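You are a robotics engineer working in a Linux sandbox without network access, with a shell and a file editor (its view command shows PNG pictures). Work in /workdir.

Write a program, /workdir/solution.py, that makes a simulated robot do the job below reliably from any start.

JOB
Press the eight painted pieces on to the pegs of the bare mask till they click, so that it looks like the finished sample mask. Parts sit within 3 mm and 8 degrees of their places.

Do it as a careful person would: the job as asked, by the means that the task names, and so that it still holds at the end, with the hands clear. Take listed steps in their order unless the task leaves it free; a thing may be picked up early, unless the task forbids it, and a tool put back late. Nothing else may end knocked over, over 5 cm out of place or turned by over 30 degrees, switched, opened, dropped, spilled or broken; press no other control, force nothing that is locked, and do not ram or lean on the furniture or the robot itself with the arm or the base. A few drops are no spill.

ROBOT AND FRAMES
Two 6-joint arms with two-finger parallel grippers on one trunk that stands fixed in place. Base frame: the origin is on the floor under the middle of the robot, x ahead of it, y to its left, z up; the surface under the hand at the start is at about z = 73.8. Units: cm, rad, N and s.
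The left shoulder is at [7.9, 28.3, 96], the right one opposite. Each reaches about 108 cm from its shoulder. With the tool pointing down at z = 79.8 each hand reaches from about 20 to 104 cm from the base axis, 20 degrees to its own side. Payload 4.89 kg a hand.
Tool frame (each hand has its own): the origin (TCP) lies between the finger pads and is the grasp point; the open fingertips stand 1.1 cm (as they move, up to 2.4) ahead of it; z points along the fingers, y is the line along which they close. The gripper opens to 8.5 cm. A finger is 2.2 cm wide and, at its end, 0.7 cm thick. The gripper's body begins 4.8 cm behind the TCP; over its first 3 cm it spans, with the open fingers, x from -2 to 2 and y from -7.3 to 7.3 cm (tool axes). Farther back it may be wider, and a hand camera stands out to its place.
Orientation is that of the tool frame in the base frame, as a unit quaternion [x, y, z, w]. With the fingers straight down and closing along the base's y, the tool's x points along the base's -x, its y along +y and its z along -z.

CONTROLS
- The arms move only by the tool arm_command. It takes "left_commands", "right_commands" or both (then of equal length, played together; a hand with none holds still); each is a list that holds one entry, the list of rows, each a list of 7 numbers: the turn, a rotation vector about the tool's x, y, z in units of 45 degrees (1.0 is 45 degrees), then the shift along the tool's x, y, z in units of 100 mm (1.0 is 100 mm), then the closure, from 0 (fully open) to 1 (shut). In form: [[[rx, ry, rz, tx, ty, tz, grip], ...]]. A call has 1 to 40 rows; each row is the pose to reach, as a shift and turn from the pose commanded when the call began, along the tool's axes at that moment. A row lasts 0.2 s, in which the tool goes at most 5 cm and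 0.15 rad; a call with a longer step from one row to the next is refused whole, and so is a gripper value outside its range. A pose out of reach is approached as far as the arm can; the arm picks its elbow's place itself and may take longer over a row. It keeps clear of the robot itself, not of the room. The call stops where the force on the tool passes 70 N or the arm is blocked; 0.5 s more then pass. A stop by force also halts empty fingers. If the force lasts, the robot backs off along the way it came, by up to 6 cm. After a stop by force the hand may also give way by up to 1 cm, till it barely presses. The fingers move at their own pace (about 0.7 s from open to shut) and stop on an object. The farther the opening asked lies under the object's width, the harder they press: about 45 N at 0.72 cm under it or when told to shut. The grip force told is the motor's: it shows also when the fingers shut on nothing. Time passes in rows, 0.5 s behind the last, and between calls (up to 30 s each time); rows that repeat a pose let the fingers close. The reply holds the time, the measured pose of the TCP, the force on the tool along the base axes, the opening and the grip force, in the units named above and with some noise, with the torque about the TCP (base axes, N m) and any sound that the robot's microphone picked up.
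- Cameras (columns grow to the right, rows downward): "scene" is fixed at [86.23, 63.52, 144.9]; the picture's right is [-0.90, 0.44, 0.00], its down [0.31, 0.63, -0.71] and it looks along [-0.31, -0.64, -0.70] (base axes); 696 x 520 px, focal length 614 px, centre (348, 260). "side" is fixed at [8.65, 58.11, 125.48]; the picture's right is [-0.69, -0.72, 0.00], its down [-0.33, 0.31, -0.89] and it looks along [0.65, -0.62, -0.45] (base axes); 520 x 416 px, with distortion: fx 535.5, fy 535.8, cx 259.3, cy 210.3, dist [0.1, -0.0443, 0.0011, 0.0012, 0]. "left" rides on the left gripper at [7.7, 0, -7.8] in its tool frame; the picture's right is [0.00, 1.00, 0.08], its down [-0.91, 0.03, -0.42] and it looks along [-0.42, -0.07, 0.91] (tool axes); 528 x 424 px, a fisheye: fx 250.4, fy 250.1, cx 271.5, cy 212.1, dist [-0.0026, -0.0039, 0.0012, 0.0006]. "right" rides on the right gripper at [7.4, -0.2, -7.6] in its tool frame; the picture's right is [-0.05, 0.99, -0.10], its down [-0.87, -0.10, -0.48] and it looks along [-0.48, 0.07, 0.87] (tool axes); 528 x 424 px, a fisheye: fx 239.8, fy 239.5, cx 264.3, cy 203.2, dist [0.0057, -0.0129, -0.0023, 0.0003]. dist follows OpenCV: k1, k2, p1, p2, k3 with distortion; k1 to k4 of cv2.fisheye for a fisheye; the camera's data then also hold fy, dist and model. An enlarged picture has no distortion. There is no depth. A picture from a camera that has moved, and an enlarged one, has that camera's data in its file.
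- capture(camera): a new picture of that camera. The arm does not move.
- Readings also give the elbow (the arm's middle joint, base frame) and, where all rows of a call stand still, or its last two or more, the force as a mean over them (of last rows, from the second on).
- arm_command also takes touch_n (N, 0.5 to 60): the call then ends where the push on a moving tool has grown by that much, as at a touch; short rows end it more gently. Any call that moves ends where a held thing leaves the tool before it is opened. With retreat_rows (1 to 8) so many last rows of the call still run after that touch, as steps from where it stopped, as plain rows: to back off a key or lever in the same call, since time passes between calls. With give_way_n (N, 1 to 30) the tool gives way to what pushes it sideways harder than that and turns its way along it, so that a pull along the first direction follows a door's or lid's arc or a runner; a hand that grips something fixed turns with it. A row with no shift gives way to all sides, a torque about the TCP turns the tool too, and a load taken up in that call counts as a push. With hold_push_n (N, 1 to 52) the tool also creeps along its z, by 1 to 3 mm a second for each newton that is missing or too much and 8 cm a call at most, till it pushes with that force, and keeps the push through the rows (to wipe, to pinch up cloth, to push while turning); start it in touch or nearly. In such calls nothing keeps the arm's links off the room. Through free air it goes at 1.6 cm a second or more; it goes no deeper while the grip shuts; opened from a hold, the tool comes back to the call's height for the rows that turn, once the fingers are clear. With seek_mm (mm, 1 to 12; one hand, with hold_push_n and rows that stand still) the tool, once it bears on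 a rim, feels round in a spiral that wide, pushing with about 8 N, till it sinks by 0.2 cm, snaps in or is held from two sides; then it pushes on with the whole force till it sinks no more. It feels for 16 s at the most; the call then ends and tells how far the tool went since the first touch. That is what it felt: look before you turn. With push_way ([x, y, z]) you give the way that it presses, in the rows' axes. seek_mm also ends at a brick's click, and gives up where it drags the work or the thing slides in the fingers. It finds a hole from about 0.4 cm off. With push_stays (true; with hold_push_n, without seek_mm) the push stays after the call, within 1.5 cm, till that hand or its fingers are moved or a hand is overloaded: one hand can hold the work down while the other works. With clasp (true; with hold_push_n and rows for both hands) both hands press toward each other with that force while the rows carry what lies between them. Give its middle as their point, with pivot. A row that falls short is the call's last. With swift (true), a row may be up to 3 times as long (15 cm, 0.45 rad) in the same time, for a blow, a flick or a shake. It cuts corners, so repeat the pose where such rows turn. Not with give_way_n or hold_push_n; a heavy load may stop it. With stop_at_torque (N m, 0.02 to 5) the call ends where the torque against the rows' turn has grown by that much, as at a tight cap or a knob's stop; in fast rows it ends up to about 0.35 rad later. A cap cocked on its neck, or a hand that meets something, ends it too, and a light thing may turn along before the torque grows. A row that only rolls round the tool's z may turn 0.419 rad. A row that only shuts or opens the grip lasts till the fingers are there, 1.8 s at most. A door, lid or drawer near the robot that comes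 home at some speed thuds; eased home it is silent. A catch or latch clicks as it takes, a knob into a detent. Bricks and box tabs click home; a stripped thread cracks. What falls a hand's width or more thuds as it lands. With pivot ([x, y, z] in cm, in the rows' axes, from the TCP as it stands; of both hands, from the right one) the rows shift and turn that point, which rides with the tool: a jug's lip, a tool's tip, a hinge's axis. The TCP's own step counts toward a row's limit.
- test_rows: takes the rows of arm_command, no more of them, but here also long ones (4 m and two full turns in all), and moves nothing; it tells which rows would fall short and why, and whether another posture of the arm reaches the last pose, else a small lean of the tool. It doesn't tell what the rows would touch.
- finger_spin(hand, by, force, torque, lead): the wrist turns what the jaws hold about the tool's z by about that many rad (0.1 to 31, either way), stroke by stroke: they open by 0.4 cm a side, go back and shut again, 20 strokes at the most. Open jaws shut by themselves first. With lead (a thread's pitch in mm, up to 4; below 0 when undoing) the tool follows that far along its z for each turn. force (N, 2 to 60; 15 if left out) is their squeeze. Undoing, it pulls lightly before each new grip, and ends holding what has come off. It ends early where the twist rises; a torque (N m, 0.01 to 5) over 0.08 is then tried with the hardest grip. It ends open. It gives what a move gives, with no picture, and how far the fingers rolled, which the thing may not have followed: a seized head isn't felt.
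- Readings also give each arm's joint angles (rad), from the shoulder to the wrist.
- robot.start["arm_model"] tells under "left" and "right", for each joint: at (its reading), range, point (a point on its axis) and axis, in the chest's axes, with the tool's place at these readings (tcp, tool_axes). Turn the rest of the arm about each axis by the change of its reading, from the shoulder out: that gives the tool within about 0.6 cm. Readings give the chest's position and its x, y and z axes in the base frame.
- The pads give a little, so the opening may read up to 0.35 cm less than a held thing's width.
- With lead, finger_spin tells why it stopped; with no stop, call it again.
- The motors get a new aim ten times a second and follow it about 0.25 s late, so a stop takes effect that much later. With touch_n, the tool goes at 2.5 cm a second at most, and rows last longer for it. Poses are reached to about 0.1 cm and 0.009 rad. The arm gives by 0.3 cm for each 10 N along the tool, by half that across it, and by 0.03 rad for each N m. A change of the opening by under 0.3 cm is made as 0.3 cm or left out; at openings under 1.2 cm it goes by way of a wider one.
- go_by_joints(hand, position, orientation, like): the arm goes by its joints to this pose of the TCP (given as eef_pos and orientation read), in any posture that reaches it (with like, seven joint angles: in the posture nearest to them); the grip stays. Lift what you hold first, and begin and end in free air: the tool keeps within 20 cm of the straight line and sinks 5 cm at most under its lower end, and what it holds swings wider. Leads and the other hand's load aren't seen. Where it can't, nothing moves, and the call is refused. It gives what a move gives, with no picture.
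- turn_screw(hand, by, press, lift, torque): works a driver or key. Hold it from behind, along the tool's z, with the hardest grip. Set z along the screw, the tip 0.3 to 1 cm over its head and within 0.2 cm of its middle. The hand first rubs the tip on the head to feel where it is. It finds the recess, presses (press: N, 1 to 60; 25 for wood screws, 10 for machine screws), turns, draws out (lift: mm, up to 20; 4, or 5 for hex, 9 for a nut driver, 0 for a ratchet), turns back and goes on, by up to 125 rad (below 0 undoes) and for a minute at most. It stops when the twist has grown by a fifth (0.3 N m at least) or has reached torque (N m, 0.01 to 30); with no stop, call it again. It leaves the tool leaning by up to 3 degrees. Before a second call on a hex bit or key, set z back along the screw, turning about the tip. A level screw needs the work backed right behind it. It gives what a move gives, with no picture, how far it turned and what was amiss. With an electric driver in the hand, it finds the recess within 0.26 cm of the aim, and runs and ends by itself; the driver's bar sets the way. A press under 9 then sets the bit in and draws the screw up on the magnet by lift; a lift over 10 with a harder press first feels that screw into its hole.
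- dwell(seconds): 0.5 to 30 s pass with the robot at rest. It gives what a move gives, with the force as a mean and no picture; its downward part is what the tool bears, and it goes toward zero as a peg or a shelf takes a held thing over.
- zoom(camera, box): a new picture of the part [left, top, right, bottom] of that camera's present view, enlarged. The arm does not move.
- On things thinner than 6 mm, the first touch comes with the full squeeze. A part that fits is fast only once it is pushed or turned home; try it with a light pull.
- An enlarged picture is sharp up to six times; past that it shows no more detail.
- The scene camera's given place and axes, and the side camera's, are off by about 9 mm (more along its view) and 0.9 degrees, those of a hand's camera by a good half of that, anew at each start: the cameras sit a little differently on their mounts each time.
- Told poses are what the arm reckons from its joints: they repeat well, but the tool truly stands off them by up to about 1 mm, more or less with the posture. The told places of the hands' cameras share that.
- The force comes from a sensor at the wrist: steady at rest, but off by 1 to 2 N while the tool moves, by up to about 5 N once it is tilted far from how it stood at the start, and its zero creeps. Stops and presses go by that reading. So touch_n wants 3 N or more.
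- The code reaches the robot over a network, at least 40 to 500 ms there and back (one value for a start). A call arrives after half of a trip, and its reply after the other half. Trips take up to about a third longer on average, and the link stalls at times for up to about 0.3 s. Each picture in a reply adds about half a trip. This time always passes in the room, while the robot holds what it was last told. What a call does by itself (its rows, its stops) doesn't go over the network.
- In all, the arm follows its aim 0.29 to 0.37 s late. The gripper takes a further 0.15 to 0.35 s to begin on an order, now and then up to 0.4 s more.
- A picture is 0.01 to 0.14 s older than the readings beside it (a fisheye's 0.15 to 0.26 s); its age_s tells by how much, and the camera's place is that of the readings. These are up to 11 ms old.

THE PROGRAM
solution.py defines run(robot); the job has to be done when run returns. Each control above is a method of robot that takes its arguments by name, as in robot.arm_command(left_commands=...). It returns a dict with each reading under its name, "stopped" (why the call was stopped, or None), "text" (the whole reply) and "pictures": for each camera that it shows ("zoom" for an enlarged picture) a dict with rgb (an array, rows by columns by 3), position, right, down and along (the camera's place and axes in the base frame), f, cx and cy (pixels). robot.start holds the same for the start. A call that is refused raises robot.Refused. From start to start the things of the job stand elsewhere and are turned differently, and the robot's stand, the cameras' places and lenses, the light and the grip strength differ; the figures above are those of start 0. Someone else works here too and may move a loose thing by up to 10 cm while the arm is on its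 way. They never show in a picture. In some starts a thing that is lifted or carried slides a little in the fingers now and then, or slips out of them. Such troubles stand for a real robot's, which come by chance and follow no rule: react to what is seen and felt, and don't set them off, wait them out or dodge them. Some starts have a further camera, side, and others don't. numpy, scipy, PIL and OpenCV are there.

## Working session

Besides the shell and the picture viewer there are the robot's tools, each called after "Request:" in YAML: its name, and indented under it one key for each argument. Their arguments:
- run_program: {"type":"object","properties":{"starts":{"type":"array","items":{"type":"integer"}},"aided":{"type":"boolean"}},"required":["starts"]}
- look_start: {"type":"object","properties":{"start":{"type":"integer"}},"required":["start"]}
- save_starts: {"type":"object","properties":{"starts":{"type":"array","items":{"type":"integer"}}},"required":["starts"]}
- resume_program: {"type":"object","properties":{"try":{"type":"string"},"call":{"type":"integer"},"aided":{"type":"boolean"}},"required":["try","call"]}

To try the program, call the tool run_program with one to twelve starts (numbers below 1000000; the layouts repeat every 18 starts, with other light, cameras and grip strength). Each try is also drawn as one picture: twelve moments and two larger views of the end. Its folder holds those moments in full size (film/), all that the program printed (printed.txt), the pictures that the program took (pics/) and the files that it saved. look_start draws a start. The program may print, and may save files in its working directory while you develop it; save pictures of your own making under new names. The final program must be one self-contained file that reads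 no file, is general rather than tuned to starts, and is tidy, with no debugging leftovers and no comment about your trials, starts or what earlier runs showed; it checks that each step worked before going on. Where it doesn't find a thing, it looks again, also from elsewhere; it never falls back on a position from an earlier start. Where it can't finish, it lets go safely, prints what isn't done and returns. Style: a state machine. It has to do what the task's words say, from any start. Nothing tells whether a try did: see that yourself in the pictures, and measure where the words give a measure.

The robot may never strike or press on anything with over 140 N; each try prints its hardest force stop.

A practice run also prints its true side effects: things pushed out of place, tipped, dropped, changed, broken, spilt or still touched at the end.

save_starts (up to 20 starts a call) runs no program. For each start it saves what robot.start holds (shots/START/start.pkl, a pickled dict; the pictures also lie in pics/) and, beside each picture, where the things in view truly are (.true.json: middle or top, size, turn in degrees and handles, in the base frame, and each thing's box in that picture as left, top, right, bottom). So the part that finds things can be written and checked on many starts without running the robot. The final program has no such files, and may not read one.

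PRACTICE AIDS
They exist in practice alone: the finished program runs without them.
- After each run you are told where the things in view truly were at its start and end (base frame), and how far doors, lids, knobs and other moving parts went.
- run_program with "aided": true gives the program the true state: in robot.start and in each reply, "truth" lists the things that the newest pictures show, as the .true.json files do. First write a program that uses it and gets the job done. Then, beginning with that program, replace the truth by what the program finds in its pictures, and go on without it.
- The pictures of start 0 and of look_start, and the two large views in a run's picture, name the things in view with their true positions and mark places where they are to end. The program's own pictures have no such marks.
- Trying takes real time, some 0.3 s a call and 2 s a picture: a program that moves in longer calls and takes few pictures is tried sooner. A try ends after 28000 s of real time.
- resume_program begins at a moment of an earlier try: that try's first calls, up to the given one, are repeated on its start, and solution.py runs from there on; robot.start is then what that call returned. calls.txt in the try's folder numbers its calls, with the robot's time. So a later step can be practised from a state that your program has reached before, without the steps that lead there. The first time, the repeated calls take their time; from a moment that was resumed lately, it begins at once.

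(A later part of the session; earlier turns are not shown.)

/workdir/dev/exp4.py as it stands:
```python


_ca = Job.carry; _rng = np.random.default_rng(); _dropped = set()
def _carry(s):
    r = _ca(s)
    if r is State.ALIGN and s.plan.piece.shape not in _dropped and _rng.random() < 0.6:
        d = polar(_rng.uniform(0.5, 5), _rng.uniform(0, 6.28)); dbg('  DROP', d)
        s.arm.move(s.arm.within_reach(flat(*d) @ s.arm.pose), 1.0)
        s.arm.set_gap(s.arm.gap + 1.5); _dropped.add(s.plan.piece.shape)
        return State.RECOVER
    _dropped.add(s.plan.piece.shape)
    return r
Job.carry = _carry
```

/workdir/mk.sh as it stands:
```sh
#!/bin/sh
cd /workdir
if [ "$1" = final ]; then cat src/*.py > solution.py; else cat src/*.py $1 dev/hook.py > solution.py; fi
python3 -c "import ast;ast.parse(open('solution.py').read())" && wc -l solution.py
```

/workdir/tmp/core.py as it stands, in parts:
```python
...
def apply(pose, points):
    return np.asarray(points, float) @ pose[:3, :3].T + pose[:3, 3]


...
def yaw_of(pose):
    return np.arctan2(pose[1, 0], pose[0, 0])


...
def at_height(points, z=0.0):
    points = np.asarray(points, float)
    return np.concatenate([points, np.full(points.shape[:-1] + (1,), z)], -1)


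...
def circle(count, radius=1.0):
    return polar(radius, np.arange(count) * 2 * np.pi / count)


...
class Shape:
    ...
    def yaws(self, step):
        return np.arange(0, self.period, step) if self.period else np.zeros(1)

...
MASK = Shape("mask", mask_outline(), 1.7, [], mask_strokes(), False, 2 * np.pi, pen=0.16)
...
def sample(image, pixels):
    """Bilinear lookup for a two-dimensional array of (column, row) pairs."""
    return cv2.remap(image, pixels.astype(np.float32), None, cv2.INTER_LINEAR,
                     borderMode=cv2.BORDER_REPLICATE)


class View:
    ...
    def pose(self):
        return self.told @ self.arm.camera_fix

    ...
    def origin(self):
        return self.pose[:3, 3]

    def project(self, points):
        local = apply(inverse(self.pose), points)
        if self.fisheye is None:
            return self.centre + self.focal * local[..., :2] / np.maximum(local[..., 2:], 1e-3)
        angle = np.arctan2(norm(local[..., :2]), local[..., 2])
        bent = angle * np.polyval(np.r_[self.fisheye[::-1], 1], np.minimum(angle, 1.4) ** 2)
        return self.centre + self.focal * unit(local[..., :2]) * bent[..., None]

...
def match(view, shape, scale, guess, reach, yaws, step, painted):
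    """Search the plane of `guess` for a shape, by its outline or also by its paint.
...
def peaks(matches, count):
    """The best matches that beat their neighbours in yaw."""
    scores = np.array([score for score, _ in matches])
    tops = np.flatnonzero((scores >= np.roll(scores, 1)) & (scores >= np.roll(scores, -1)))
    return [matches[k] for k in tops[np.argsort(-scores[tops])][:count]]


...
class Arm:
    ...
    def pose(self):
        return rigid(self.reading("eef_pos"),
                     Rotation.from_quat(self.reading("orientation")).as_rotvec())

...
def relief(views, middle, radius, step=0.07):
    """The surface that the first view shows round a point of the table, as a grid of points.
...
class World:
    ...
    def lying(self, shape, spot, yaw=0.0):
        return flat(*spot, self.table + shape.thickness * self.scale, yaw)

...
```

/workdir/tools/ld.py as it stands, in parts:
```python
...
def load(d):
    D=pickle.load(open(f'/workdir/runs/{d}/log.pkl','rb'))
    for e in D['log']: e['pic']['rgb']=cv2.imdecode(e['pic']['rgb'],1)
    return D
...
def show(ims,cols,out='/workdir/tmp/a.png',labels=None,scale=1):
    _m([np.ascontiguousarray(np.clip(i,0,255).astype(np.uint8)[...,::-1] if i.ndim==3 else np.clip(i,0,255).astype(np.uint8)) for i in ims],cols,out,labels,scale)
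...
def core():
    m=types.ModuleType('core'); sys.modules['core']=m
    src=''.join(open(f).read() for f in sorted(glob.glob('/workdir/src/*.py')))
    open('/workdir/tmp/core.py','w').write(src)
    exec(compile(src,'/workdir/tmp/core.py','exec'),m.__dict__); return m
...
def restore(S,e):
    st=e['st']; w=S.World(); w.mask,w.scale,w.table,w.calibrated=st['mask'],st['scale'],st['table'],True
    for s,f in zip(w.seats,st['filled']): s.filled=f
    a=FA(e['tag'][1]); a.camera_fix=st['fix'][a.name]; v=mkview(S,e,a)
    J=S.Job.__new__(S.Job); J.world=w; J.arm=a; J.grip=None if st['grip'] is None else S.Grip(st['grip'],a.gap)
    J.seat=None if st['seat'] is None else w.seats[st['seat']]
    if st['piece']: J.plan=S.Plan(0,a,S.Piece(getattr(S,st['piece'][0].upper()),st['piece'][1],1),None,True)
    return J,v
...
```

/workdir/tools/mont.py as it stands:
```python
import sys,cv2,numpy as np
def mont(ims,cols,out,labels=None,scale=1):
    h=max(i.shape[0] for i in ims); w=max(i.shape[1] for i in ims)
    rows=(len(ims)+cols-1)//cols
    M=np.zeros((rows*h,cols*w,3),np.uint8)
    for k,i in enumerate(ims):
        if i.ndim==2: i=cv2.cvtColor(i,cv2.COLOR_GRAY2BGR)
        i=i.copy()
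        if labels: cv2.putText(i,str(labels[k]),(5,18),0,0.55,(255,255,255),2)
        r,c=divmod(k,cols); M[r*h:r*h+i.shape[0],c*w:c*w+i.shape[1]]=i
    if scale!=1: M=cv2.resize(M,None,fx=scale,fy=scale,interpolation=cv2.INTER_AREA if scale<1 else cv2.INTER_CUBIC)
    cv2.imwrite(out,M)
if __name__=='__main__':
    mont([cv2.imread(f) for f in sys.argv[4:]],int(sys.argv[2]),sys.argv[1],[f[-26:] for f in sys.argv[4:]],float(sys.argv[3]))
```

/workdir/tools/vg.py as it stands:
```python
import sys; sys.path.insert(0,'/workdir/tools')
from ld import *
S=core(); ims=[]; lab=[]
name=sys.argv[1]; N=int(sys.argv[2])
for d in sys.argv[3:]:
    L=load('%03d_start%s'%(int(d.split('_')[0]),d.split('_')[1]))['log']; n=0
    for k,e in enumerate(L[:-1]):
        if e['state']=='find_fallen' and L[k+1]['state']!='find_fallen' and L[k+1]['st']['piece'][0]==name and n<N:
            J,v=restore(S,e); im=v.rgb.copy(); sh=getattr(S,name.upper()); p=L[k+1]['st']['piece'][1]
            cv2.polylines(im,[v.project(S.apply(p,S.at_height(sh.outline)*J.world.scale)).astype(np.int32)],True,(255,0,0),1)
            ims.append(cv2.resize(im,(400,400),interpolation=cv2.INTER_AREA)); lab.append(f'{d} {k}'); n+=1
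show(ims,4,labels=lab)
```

View /workdir/tmp/b.png

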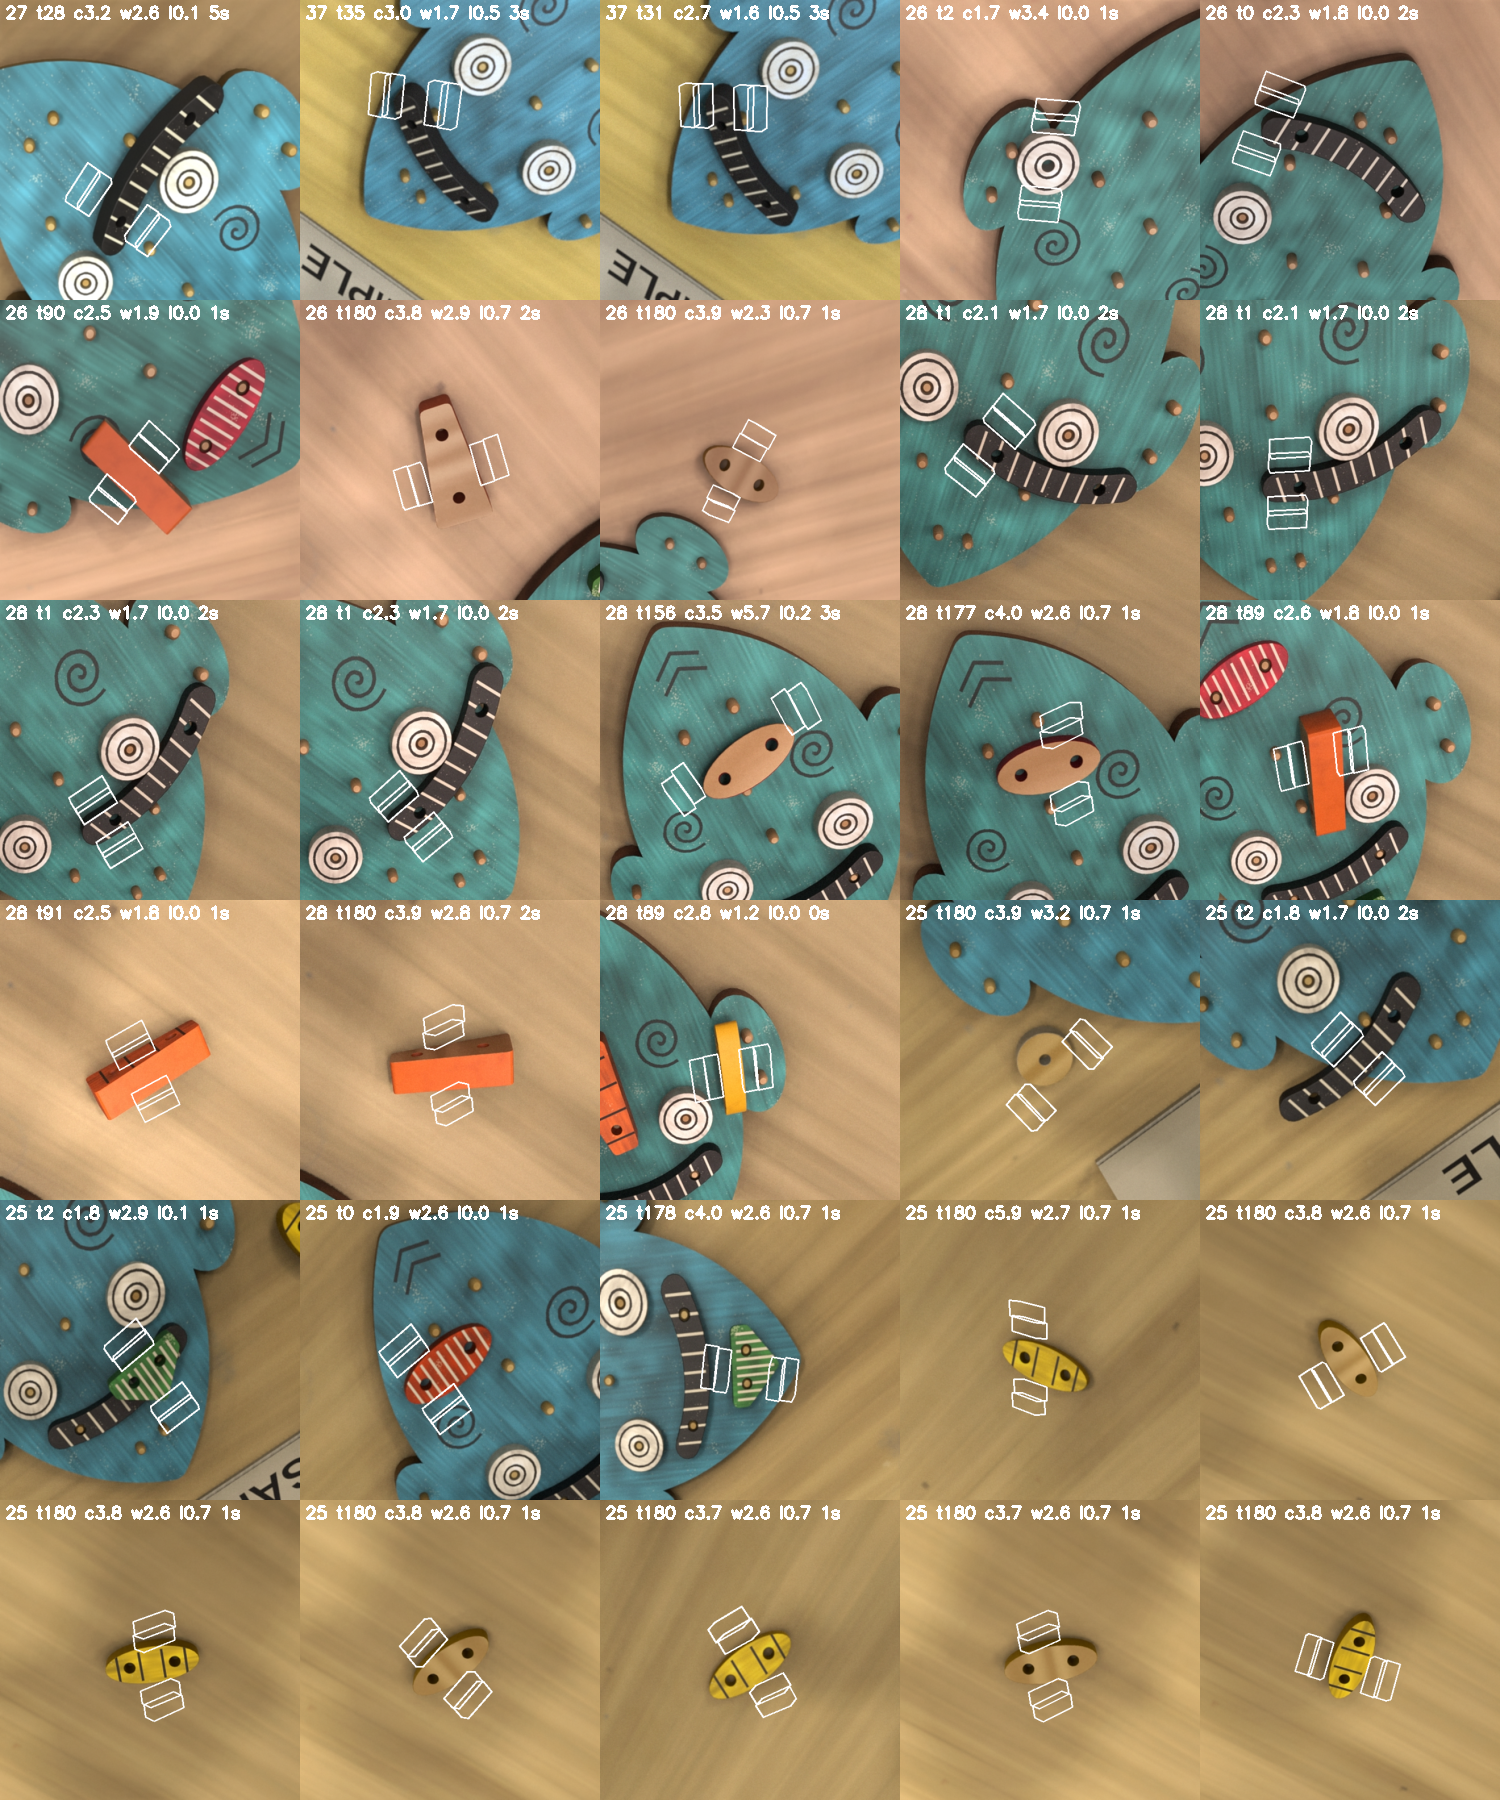

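```bash
cd /workdir && sed -i 's/_rng.random() < 0.6/(_rng.random() < 0.5 or s.plan.piece.shape is BROW)/' dev/exp4.py && ./mk.sh dev/exp4.py
```

```text
1858 solution.py
```

Request:
run_program:
  starts: [27,37,31,39]

```text
start 27: the program ran to its end; ended at 2157 s after 1098 calls; force stops 0; side effects: none; picture: runs/023_start27/film.png
truly, at the start (base frame, cm): bare mask middle [69.5, 6.2, 74.8], turned 105.0 degrees; mask nose middle [74.4, -11.7, 74.2], turned -71.0 degrees; mask eye middle [89.6, -12.7, 73.9], turned 10.0 degrees; mask eye middle [63.0, 33.2, 73.9], turned 122.0 degrees; mask brow middle [77.8, 31.4, 73.9], turned -28.0 degrees; mask mouth middle [92.6, -25.2, 73.9], turned -7.0 degrees; mask ear middle [58.3, 23.5, 73.9], turned -80.0 degrees; mask ear middle [69.2, -18.6, 73.9], turned 167.0 degrees; mask crest middle [41.1, 30.0, 73.9], turned 150.0 degrees; brown paint bottle middle [44.1, 48.7, 78.2], turned -29.0 degrees; glue bottle middle [81.8, 50.6, 82.0], turned -65.0 degrees; washi tape middle [44.7, 69.6, 74.3], turned -50.0 degrees; ink cube middle [37.4, 65.5, 74.2], turned 131.0 degrees
truly, at the end (base frame, cm): bare mask middle [69.6, 6.2, 74.8], turned 104.0 degrees; mask nose middle [70.6, 1.8, 77.2], turned 109.0 degrees; mask eye middle [68.6, 1.8, 75.7], turned 39.0 degrees; mask eye middle [66.6, 9.7, 75.7], turned 106.0 degrees; mask brow middle [63.8, 4.8, 75.7], turned 104.0 degrees; mask mouth middle [77.2, 8.1, 75.7], turned 104.0 degrees; mask ear middle [58.3, 23.5, 73.9], turned -80.0 degrees; mask ear middle [69.2, -18.6, 73.9], turned 167.0 degrees; mask crest middle [59.7, 3.7, 75.7], turned 104.0 degrees; brown paint bottle middle [44.1, 48.7, 78.2], turned -29.0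 degrees; ink cube middle [37.4, 65.5, 74.2], turned 131.0 degrees; washi tape middle [44.7, 69.6, 74.3], turned -50.0 degrees; green tag middle [68.7, -42.1, 75.1], turned 37.0 degrees
carry was cut short: stopped in row 9 (left hand): the held thing left the tool; the commanded pose is now the measured one
Not done: nose (not fitted), ear (not fitted), ear (not fitted)

start 37: the program ran to its end; ended at 2074 s after 1081 calls; force stops 0; side effects: none; picture: runs/023_start37/film.png
truly, at the start (base frame, cm): bare mask middle [84.4, -2.2, 74.8], turned -117.0 degrees; mask nose middle [84.3, 17.4, 74.3], turned -45.0 degrees; mask eye middle [71.4, 23.2, 74.0], turned 163.0 degrees; mask eye middle [60.9, 20.0, 74.0], turned 88.0 degrees; mask brow middle [95.5, -30.5, 74.0], turned -17.0 degrees; mask mouth middle [74.8, 20.1, 74.0], turned 44.0 degrees; mask ear middle [53.8, -18.3, 74.0], turned 104.0 degrees; mask ear middle [74.1, -32.4, 74.0], turned 42.0 degrees; mask crest middle [77.0, -23.9, 74.0], turned -81.0 degrees; green tag middle [67.6, -40.4, 75.3], turned -29.0 degrees; orange tag middle [63.5, -47.9, 75.3], turned -29.0 degrees; drying board middle [71.4, -47.4, 74.3], turned -119.0 degrees; red tag middle [79.4, -47.0, 75.3], turned -29.0 degrees; blue tag middle [75.3, -54.4, 75.3], turned 151.0 degrees; thumb nut middle [57.5, -58.9, 74.1], turned -114.0 degrees; brown paint bottle middle [65.5, -11.2, 78.4], turned 149.0 degrees
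truly, at the end (base frame, cm): bare mask middle [84.5, -1.7, 74.8], turned -116.0 degrees; mask nose middle [83.5, -1.2, 75.9], turned -116.0 degrees; mask eye middle [84.6, -5.9, 75.7], turned -53.0 degrees; mask eye middle [87.8, 0.7, 75.7], turned 98.0 degrees; mask brow middle [89.4, -4.1, 75.7], turned -116.0 degrees; mask mouth middle [78.1, 1.4, 75.7], turned -116.0 degrees; mask ear middle [81.3, -9.4, 75.7], turned 63.0 degrees; mask ear middle [88.6, 5.5, 75.7], turned -116.0 degrees; mask crest middle [92.9, -5.8, 75.7], turned -116.0 degrees; orange tag middle [63.5, -47.9, 75.3], turned -29.0 degrees; thumb nut middle [57.5, -58.9, 74.1], turned -114.0 degrees; green tag middle [67.6, -40.4, 75.3], turned -29.0 degrees; ink cube middle [62.4, 64.3, 74.4], turned 106.0 degrees
truly, parts that move: kit box right lid wing turns from 90 (shut) to 0 (open) degrees: 0 at the start, 0 to 0 on the way, 0 at the end; kit box right back ear turns from 90 (shut) to 0 (open) degrees: 0 at the start, 0 to 0 on the way, 0 at the end; kit box right front ear turns from 90 (shut) to 0 (open) degrees: -0 at the start, -0 to -0 on the way, -0 at the end
grasp was cut short: stopped in row 4 (right hand): the held thing left the tool; the commanded pose is now the measured one
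All eight pieces are pressed home.

start 31: the program ran to its end; ended at 2464 s after 1285 calls; force stops 0; side effects: none; picture: runs/023_start31/film.png
truly, at the start (base frame, cm): bare mask middle [79.0, 14.3, 75.8], turned -87.0 degrees; mask nose middle [70.0, 35.1, 75.3], turned 114.0 degrees; mask eye middle [62.3, -5.7, 75.0], turned 169.0 degrees; mask eye middle [62.2, -12.4, 75.0], turned -69.0 degrees; mask brow middle [82.5, -10.2, 75.0], turned -116.0 degrees; mask mouth middle [99.5, 37.7, 75.0], turned -66.0 degrees; mask ear middle [77.4, 42.9, 75.0], turned 41.0 degrees; mask ear middle [78.6, -21.1, 75.0], turned 77.0 degrees; mask crest middle [58.0, 18.9, 75.0], turned 46.0 degrees; brown paint bottle middle [57.4, -31.3, 79.4], turned 108.0 degrees; green tag middle [77.9, -29.1, 76.3], turned -3.0 degrees; glue bottle middle [75.4, 58.4, 83.2], turned 92.0 degrees; orange tag middle [77.4, -37.5, 76.3], turned -3.0 degrees; drying board middle [84.4, -33.7, 75.3], turned -93.0 degrees; green paint bottle middle [96.1, -9.7, 79.4], turned 104.0 degrees; red tag middle [91.3, -29.9, 76.3], turned -3.0 degrees
truly, at the end (base frame, cm): bare mask middle [79.1, 14.3, 75.8], turned -87.0 degrees; mask nose middle [70.0, 35.1, 75.3], turned 114.0 degrees; mask eye middle [81.2, 10.7, 76.7], turned 172.0 degrees; mask eye middle [80.8, 18.1, 76.7], turned -6.0 degrees; mask brow middle [55.2, 34.9, 75.7], turned -56.0 degrees; mask mouth middle [99.5, 37.7, 75.0], turned -66.0 degrees; mask ear middle [77.4, 42.9, 75.0], turned 41.0 degrees; mask ear middle [78.6, -21.1, 75.0], turned 77.0 degrees; mask crest middle [87.3, 29.0, 75.0], turned -90.0 degrees; brown paint bottle middle [57.4, -31.3, 79.4], turned 108.0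 degrees; ink cube middle [46.2, 71.8, 75.4], turned -113.0 degrees
Not done: brow (not fitted), crest (not fitted), mouth (not fitted), nose (not fitted), ear (not fitted), ear (not fitted)

start 39: the program ran to its end; ended at 6446 s after 3656 calls; force stops 0; side effects: none; picture: runs/023_start39/film.png
truly, at the start (base frame, cm): bare mask middle [72.9, 17.4, 75.7], turned -86.0 degrees; mask nose middle [91.7, 17.1, 75.2], turned -173.0 degrees; mask eye middle [68.0, -9.6, 74.8], turned 40.0 degrees; mask eye middle [76.9, 42.4, 74.8], turned 133.0 degrees; mask brow middle [86.1, 47.2, 74.8], turned 117.0 degrees; mask mouth middle [83.4, -4.9, 74.8], turned 115.0 degrees; mask ear middle [65.6, 44.0, 74.8], turned -41.0 degrees; mask ear middle [78.1, 3.7, 74.8], turned 72.0 degrees; mask crest middle [102.7, 0.6, 74.8], turned -111.0 degrees; red tag middle [86.3, -18.3, 76.0], turned 58.0 degrees; green tag middle [79.2, -29.6, 76.0], turned 58.0 degrees; drying board middle [86.3, -26.2, 75.1], turned -32.0 degrees; blue tag middle [93.4, -22.8, 76.0], turned -122.0 degrees; orange tag middle [86.3, -34.0, 76.0], turned 58.0 degrees
truly, at the end (base frame, cm): bare mask middle [72.8, 17.4, 75.7], turned -85.0 degrees; mask nose middle [71.5, 17.3, 76.9], turned -85.0 degrees; mask eye middle [75.2, 13.6, 76.6], turned 43.0 degrees; mask eye middle [74.5, 21.7, 76.6], turned 59.0 degrees; mask brow middle [78.7, 18.0, 76.6], turned -85.0 degrees; mask mouth middle [65.0, 16.7, 76.6], turned 96.0 degrees; mask ear middle [74.1, 8.3, 76.6], turned 95.0 degrees; mask ear middle [72.5, 26.7, 76.6], turned 95.0 degrees; mask crest middle [107.7, 3.8, 74.8], turned -150.0 degrees
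grasp was cut short: stopped in row 4 (left hand): the force on the tool changed by as much as was asked; the commanded pose now lies on the row's line, as far along as the tool got
grasp was cut short: stopped in row 11 (left hand): the force on the tool changed by as much as was asked; the commanded pose now lies on the row's line, as far along as the tool got
Not done: crest (not fitted)
```

```bash
cd /workdir && ./mk.sh final && python3 tools/rep.py s 23
```

```text
1785 solution.py
023_start39 SmKf EY:gRSmf EY:gcRSmf EY:gD EY:+ EY:+ BR:gcRSmf MO:gcRSmf BR:gD MO:gRSmf MO:gD MO:+ NO:gcRSmf EA:gcRSmf EA:gD EA:+ EA:+ CR:gRSmf CR:gRSmf CR:gRSmf CR:gRSmf CR:gRSmf Smf CR:gRSmf Smf CR:gRSmf NO:gD NO:+ Smf BR:gD BR:gD BR:+ Smf Smf Smf Smf Smf Smf Smf Smf Smf Smf <GIVE_UP>. [('1.05', '74.139', '0.127')] snap - - 39 46 46 39 22 ['709'] 
023_start31 SmKf EY:+ EY:+ BR:gD BR:gcRSmf BR:gD BR:gRSmf CR:gcRSmf CR:gRSmf CR:gRSmf CR:gRSmf CR:gRSmf CR:gRSmf CR:gRSmf CR:gD CR:gD CR:gD CR:gD CR:gD <GIVE_UP>. [('0.952', '74.455', '0.073')] snap 22 12 ['197'] 
023_start37 SmKf EY:gcRSmf EY:gD EY:gRSmf EY:+ EY:+ BR:gRSmf MO:gcRSmf MO:gD BR:gcRSmf BR:gD BR:+ CR:gcRSmf MO:+ NO:+ EA:gcRSmf EA:gRSmf EA:gD EA:gD EA:gD EA:gD EA:gD EA:+ EA:+ CR:gD CR:+ F. [('0.95', '73.336', '0.125')] snap 22 22 22 39 12 12 12 31 ['128'] 
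023_start27 SmKf EY:+ EY:+ BR:gcRSmf BR:gD BR:+ CR:gcRSmf CR:gRSmf CR:gD CR:gD CR:gD CR:gD CR:gD CR:gcRSmf CR:+ MO:+ NO:gcRSmfSmfSmfSmfSmfSmfSmfSmfSmfSmf<GIVE_UP>. [('1.042', '73.206', '0.082')] snap 46 46 12 31 31 ['153'] 
```

```bash
cd /workdir && cat > tools/g.sh <<'E'
#!/bin/sh
# run, piece regex, count
python3 /workdir/tools/rep.py c $1 0 9999 3000 | grep -E "^[0-9]+ (CHOOSE|GRASP|PUT_DOWN) " | python3 -c "
import sys,re
last=''
for l in sys.stdin:
    l=re.sub(r'#\d+ arm_c [a-z]+ t=[\d.]+ |spare \S+ roll \S+ |stopped in row \d+ \(\w+ hand\):|; the commanded pose [^|]*|\{.touch_n.: \d\} ?','',l.strip())
    if ' CHOOSE ' in l: last=l; continue
    k,s,n=l.split()[:3]
    if not re.match('$2',n): continue
    if s=='GRASP':
        print(k,[p for p in last.split(' | ') if p.startswith('plan '+n)][-1][5:],'::',' | '.join(re.sub(r'F \[.*?, .*?, (.*?)\]',r'Fz\1',re.sub(r'^\[.*?, .*?, (.*?)\]',r'z\1',p)) for p in l.split(' | ')[1:])[:210])
    else: print('     ',l.split(' | ')[1][:75], 'thud' if 'thud' in l else '')
" | head -$3
E
chmod +x tools/g.sh; tools/g.sh 23_39 crest 4; echo; tools/g.sh 11_3 crest 4; echo; tools/g.sh 23_39 'eye|brow|mouth' 16
```

```text
131 crest [101.9 0.9] cost 3.477 right w 2.045 lean 0.65 DETOUR :: z76.98 Fz-0.1 gap 3.65 0.1 | z76.98 Fz-0.4 gap 0.0 46.2
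139 crest [103.5 2.1] cost 4.876 right w 2.779 lean 0.8 DETOUR FALLEN tilt 0 right 0.24 :: z81.46 Fz-0.4 gap 4.35 0.0 | z76.84 Fz-0.8 gap 4.35 0.0 | z76.94 Fz2.4 gap 1.65 6.7
147 crest [103.9 2.9] cost 5.376 right w 2.045 lean 0.8 DETOUR :: z76.81 Fz-0.2 gap 3.67 0.1 | z76.93 Fz1.6 gap 0.0 46.3
155 crest [105.2 3.8] cost 14.485 left w 4.649 lean 0.8 DETOUR FALLEN tilt 1 right 0.26 :: z82.12 Fz-0.9 gap 6.25 0.0 | z81.45 Fz-1.4 gap 6.25 0.0 TOUCH

92 crest [102.4 0.9] cost 6.803 left w 4.644 lean 0.647 DETOUR :: z76.82 Fz0.4 gap 6.24 0.0 | z76.83 Fz0.5 gap 4.56 21.1 | z81.8 Fz0.2 gap 4.56 20.8
      [77.23, -1.59, 79.7] F [-0.3, -0.1, 0.2] gap 4.56 20.7 
100 crest [78. -1.] cost 0.134 left w 4.644 lean 0.0 direct :: z76.49 Fz0.1 gap 6.24 0.1 | z76.5 Fz0.1 gap 4.56 20.9 | z81.48 Fz-1.0 gap 4.56 21.0

6 eye [68. -9.6] cost 0.072 left w 3.356 lean 0.0 direct :: z76.67 Fz0.5 gap 4.92 0.0 | z76.7 Fz-0.1 gap 0.0 46.6
13 eye [76.9 42.4] cost 0.068 left w 3.356 lean 0.0 direct :: z76.68 Fz-0.2 gap 4.92 0.2 | z76.69 Fz0.1 gap 3.33 57.8 | z81.65 Fz-0.3 gap 3.33 57.5
22 eye [74.6 11.7] cost 1.952 left w 3.356 lean 0.079 DETOUR FALLEN tilt 25 right 0.16 :: z83.8 Fz-0.3 gap 5.0 0.1 | z78.82 Fz-0.2 gap 5.0 0.1 | z78.82 Fz-0.1 gap 3.35 57.9 | z80.83 Fz-0.9 gap 3.35 57.5 | z80.81 Fz-0.8 gap 3.35 56.9 | z85.81 Fz-0.4 gap 3.35 57.7
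      release [67.4 1.8 76.8] lean 0.24 tilt 0.187 drop 0.0 crowd [0.] 
27 eye [61.7 -9.6] cost 0.064 left w 3.356 lean 0.0 direct :: z76.67 Fz-0.4 gap 5.0 0.1 | z76.68 Fz-0.2 gap 3.35 57.8 | z81.69 Fz-1.2 gap 3.35 57.4
36 eye [67.2 2.] cost 0.074 left w 3.356 lean 0.0 direct :: z76.69 Fz-0.1 gap 5.0 0.0 | z76.71 Fz0.3 gap 3.33 57.9 | z81.68 Fz-0.8 gap 3.33 57.1
45 brow [86.1 47.3] cost 0.202 left w 1.718 lean 0.0 direct :: z76.78 Fz0.0 gap 3.27 0.0 | z76.78 Fz0.0 gap 1.75 58.1 | z81.79 Fz-1.2 gap 1.75 57.8
54 mouth [83.4 -4.9] cost 0.219 left w 2.722 lean 0.0 direct :: z76.75 Fz-0.2 gap 4.33 0.0 | z76.76 Fz-0.3 gap 2.73 57.3 | z81.8 Fz-0.6 gap 2.73 58.1
63 brow [77.8 18.] cost 2.556 left w 1.261 lean 0.007 DETOUR FALLEN tilt 90 right 0.81 :: z83.61 Fz-0.1 gap 2.88 0.0 | z78.54 Fz-0.4 gap 2.88 0.1 | z78.54 Fz-0.3 gap 1.27 57.4 | z80.58 Fz-0.5 gap 1.27 57.9 | z80.57 Fz-0.9 gap 1.25 58.1 | z85.59 Fz-1.3 gap 1.25 57.2
      release [59.8 31.3 79.3] lean 0.9 tilt 0.675 drop 3.0 crowd [0.] 
68 mouth [63.8 13.7] cost 2.217 left w 5.866 lean 0.038 DETOUR FALLEN tilt 26 right 0.18 :: z83.19 Fz0.0 gap 7.53 0.1 | z78.11 Fz-0.1 gap 7.53 0.1 | z78.14 Fz0.7 gap 5.85 53.9 | z80.14 Fz-1.0 gap 5.85 54.0 | z80.14 Fz-1.1 gap 5.85 54.1 | z78.18 Fz0.0 gap 5.85 54.1 
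76 mouth [63.8 13.7] cost 2.252 left w 3.003 lean 0.0 DETOUR FALLEN tilt 27 right 0.17 :: z83.81 Fz-0.4 gap 4.65 0.1 | z78.7 Fz-0.4 gap 4.65 0.1 | z78.71 Fz0.1 gap 2.95 51.2 | z80.71 Fz-1.2 gap 2.95 51.5 | z80.71 Fz-1.2 gap 2.95 51.8 | z85.72 Fz-0.9 gap 2.95 51.6
      release [61.8 4.9 77.] lean 0.0 tilt 0.467 drop 0.0 crowd [0.] 
81 mouth [61.2 5.5] cost 0.103 left w 2.722 lean 0.0 direct :: z76.78 Fz0.2 gap 4.25 0.0 | z76.79 Fz0.2 gap 2.73 57.7 | z81.8 Fz-1.0 gap 2.73 57.1
216 brow [62.6 32.9] cost 2.602 left w 1.62 lean 0.0 DETOUR FALLEN tilt 79 right 0.66 :: z81.8 Fz-0.5 gap 3.2 0.1 | z76.81 Fz0.2 gap 3.2 0.1 | z76.81 Fz0.4 gap 1.27 45.2 | z78.85 Fz-1.0 gap 1.27 44.9 | z78.84 Fz-1.1 gap 1.27 44.1 | z83.86 Fz-1.2 gap 1.27 44.3
      release [60.5 30.1 79.3] lean 0.9 tilt 0.482 drop 3.0 crowd [0.] 
```

```bash
cd /workdir && tools/g.sh 23_31 'brow|crest' 17; echo; tools/g.sh 23_27 'crest' 8
```

```text
24 brow [82.5 -10.1] cost 1.385 right w 1.615 lean 0.0 DETOUR :: z77.07 Fz0.2 gap 3.2 0.1 | z77.11 Fz0.5 gap 1.6 46.8 | z82.14 Fz-0.8 gap 1.6 46.8
      release [73.4 -7. 77.1] lean 0.0 tilt 0.004 drop 0.0 crowd [0.] 
29 brow [73.1 -6.9] cost 0.206 left w 1.615 lean 0.0 direct :: z77.05 Fz-0.2 gap 3.2 0.1 | z77.07 Fz-0.2 gap 1.6 47.0 | z82.01 Fz-0.2 gap 1.6 47.0
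38 brow [87.1 16.] cost 4.114 left w 1.614 lean 0.651 DETOUR FALLEN tilt 178 right 1.34 :: z83.95 Fz-1.9 gap 3.23 0.1 | z78.9 Fz-2.2 gap 3.23 0.0 | z78.95 Fz-0.8 gap 1.53 45.9 | z80.88 Fz-2.7 gap 1.53 45.3 | z80.88 Fz-2.6 gap 1.53 44.9 | z85.9 Fz-2.5 gap 1.53 45.2
      release [55. 30.6 79.8] lean 1.5 tilt 1.006 drop 4.0 crowd [0.11] 
43 brow [54. 32.8] cost 3.97 left w 2.222 lean 0.24 DETOUR FALLEN tilt 130 right 1.24 :: z83.12 Fz0.5 gap 3.84 0.2 | z78.1 Fz0.6 gap 3.84 0.0 | z78.1 Fz0.4 gap 1.16 20.2
51 crest [58.4 18.5] cost 0.133 left w 2.768 lean 0.0 direct :: z77.07 Fz0.0 gap 4.39 0.1 | z77.08 Fz0.1 gap 2.72 46.7 | z82.05 Fz-0.8 gap 2.72 46.7
60 crest [93. 20.1] cost 4.639 left w 2.315 lean 0.663 DETOUR FALLEN tilt 172 right 1.24 :: z82.61 Fz-2.1 gap 3.91 0.1 | z77.54 Fz-2.0 gap 3.91 0.0 | z77.8 Fz2.7 gap 0.92 3.4
68 crest [93.4 20.] cost 5.808 left w 4.154 lean 0.371 DETOUR FALLEN tilt 167 right 3.20 :: z82.65 Fz-1.8 gap 5.71 0.1 | z77.57 Fz-1.6 gap 5.71 0.0 | z77.57 Fz-1.4 gap 3.2 17.1
76 crest [93.4 19.8] cost 6.091 left w 3.413 lean 0.65 DETOUR FALLEN tilt 180 right 1.24 :: z82.36 Fz-2.3 gap 5.03 0.1 | z77.4 Fz-2.4 gap 5.03 0.1 | z77.46 Fz-1.7 gap 2.21 0.0 STOP  the held thing left the tool
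84 crest [94.1 19.4] cost 6.45 left w 3.387 lean 0.722 DETOUR FALLEN tilt 158 right 1.11 :: z82.85 Fz-1.5 gap 5.0 0.0 | z77.84 Fz-1.7 gap 5.0 0.1 | z77.84 Fz-1.9 gap 2.24 0.1
92 crest [94.1 19.4] cost 7.253 left w 4.323 lean 0.36 DETOUR FALLEN tilt 155 right 3.20 :: z81.93 Fz-1.2 gap 5.92 0.0 | z76.95 Fz-1.6 gap 5.92 0.0 | z77.07 Fz0.8 gap 3.33 16.5
100 crest [93.8 19.4] cost 6.505 left w 3.413 lean 0.414 DETOUR FALLEN tilt 152 right 3.20 :: z82.84 Fz-1.1 gap 5.03 0.1 | z77.7 Fz-0.6 gap 5.03 0.1 | z77.72 Fz-0.7 gap 2.24 0.0
108 crest [93.6 19.4] cost 7.229 left w 4.212 lean 0.5 DETOUR FALLEN tilt 180 right 2.38 :: z82.36 Fz-1.4 gap 5.81 0.0 | z77.31 Fz-1.1 gap 5.81 0.0 | z77.33 Fz-1.3 gap 3.43 18.4 | z79.29 Fz-1.2 gap 3.43 44.4 | z79.29 Fz-1.5 gap 3.4 44.5 | z84.32 Fz-1.6 gap 3.4 44.7
      release [88.1 28.6 78.4] lean 0.0 tilt 2.644 drop 0.0 crowd [0.] 
113 crest [88. 28.3] cost 3.786 left w 4.188 lean 0.65 DETOUR FALLEN tilt 180 right 1.24 :: z82.14 Fz-1.7 gap 5.75 0.0 | z77.22 Fz-1.5 gap 5.75 0.1 | z77.22 Fz-1.4 gap 4.11 46.9 | z79.16 Fz-1.7 gap 4.11 45.9 | z79.16 Fz-1.8 gap 4.11 47.2 | z84.21 Fz-1.9 gap 4.11 46.8
      release [89. 29. 77.7] lean 0.0 tilt 2.496 drop 0.0 crowd [0.] 

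47 crest [41.4 30.4] cost 0.118 left w 4.583 lean 0.0 direct :: z75.58 Fz0.5 gap 6.19 0.0 | z75.59 Fz0.5 gap 4.51 85.1 | z80.52 Fz-0.4 gap 4.51 85.1
56 crest [57. 7.2] cost 3.296 right w 3.349 lean 0.304 DETOUR FALLEN tilt 138 right 1.00 :: z82.24 Fz-0.2 gap 4.92 0.0 | z77.41 Fz-0.4 gap 4.92 0.1 | z77.41 Fz-0.4 gap 2.11 0.2
64 crest [57.1 6.7] cost 3.322 right w 1.25 lean 0.171 DETOUR FALLEN tilt 83 right 0.81 :: z83.33 Fz-0.9 gap 2.88 0.1 | z78.41 Fz-0.2 gap 2.88 0.1 | z78.4 Fz-0.2 gap 1.27 88.5 | z80.38 Fz-1.1 gap 1.27 87.5 | z80.39 Fz-0.9 gap 1.27 87.9 | z85.36 Fz-1.5 gap 1.27 87.9
      release [45.7 0.3 77.7] lean 0.9 tilt 0.67 drop 0.0 crowd [0.] 
69 crest [47.4 1.9] cost 3.759 right w 3.029 lean 0.65 DETOUR FALLEN tilt 180 right 1.24 :: z80.9 Fz-1.7 gap 4.63 0.1 | z75.96 Fz-0.9 gap 4.63 0.2 | z75.98 Fz-0.9 gap 3.0 88.1 | z77.92 Fz-2.2 gap 3.0 87.1 | z77.92 Fz-2.2 gap 3.0 87.1 | z82.93 Fz-2.4 gap 3.0 87.2
      release [51.1 -2.8 78.9] lean 1.5 tilt 0.989 drop 4.0 crowd [0.] 
74 crest [53.2 -0.7] cost 2.384 left w 1.25 lean 0.02 DETOUR FALLEN tilt 89 right 0.81 :: z81.79 Fz1.0 gap 2.88 0.0 | z76.71 Fz0.7 gap 2.88 0.1 | z76.71 Fz0.4 gap 1.24 87.7 | z78.68 Fz0.0 gap 1.24 87.4 | z78.66 Fz0.3 gap 1.24 87.8 | z83.65 Fz-0.1 gap 1.24 87.8
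      release [47.8 -3.2 78.] lean 0.9 tilt 0.675 drop 2.0 crowd [0.] 
```

```bash
cd /workdir && python3 tools/vg.py crest 4 23_31 && cp tmp/a.png tmp/b.png && python3 tools/rep.py n 23_27 0 999 260 | grep "FIND_FALLEN nose" | head -2 && cat > tmp/v.py <<'E'
import sys; sys.path.insert(0,'tools')
from ld import *
S=core()
def rel(d,name,n):
    L=load(d)['log']
    ks=[k for k,e in enumerate(L) if e['state']=='find_fallen' and L[k-1]['state']!='find_fallen' and e['st']['piece'][0]==name]
    k=ks[n]+1; J,v=restore(S,L[k]); V=[restore(S,e)[1] for e in L[k:k+5]]; w=J.world
    ray=v.pose[:3,2]; c=v.pose[:3,:3]@np.r_[(v.size/2-v.centre)/v.focal,1]; m=v.origin+c*(w.table-v.origin[2])/c[2]
    su=S.relief(V,m,17.); H=su[...,2]-w.table
    col=S.sample(v.rgb,v.project(su))
    hm=cv2.applyColorMap(np.clip(H*45,0,255).astype(np.uint8),cv2.COLORMAP_JET)[...,::-1]
    return [cv2.resize(x[40:-40,40:-40],(400,400)) for x in (col,hm)]
show(rel('023_start27','nose',0)+rel('023_start31','crest',1),4)
a=cv2.imread('tmp/a.png');b=cv2.imread('tmp/b.png');cv2.imwrite('tmp/a.png',np.vstack([b,a]))
E
python3 tmp/v.py
```

```text
121 FIND_FALLEN nose | findmask q 0.051 [64.32 8.96 75.17] [0. 0. -79.9]
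125 FIND_FALLEN nose | findmask q 0.061 [64.54 9.05 75.11] [0. 0. -80.4]
```

View /workdir/tmp/a.png

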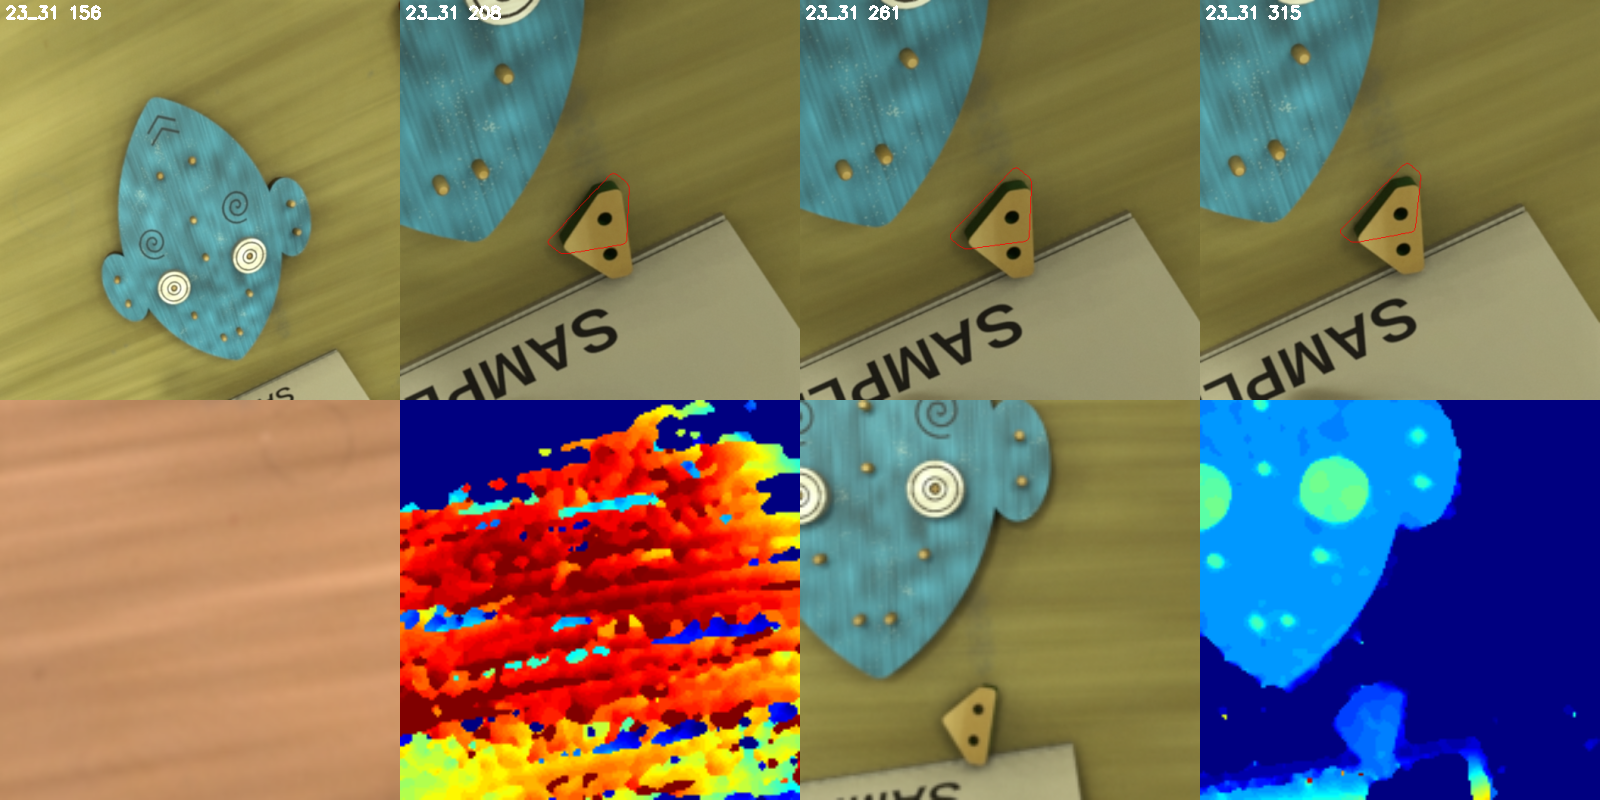

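```bash
cd /workdir && python3 tools/rep.py n 23_27 0 999 260 | grep -E "FIND_(MASK|FALLEN) nose" | head -3; cat > tmp/v.py <<'E'
import sys; sys.path.insert(0,'tools')
from ld import *
S=core()
L=load('023_start27')['log']
ks=[k for k,e in enumerate(L) if e['state']=='find_fallen' and e['st']['piece'][0]=='nose']
ims=[]
for k in ks[:1]:
    J,v=restore(S,L[k]); w=J.world; im=v.rgb.copy()
    cv2.polylines(im,[v.project(S.apply(w.mask,S.at_height(S.MASK.outline)*w.scale)).astype(np.int32)],True,(255,255,0),1)
    g=w.lying(S.MASK,w.mask[:2,3]); M=S.match(v,S.MASK,w.scale,g,11,S.MASK.yaws(0.1),0.5,False)
    for sc,p in S.peaks(M,4): print('  ',round(sc,3),p[:2,3],np.degrees(S.yaw_of(p)).round())
    p=S.peaks(M,1)[0][1]
    cv2.polylines(im,[v.project(S.apply(p,S.at_height(S.MASK.outline)*w.scale)).astype(np.int32)],True,(255,0,0),1)
    for q in v.project(S.apply(w.mask,S.at_height(S.MASK.body[::2])*w.scale)).astype(int): cv2.circle(im,tuple(q.tolist()),1,(255,255,255),-1)
    ims.append(im)
show(ims,1)
E
python3 tmp/v.py
```

```text
119 FIND_MASK nose | findmask q 0.071 [64.38 9.05 75.2] [0. -0. -80.6] | findmask q 0.631 [69.49 6.18 75.03] [-0.1 0.1 104.]
121 FIND_FALLEN nose | findmask q 0.051 [64.32 8.96 75.17] [0. 0. -79.9]
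123 FIND_MASK nose | findmask q 0.059 [64.4 9.05 75.08] [0. 0. -79.8] | findmask q 0.645 [69.51 6.18 75.] [-0.2 0.1 104.]
   0.241 [63.76   8.781] 97.0
   0.22 [68.967  5.656] -79.0
   0.19 [66.884 10.343] -33.0
   0.178 [63.76  10.343] 74.0
```

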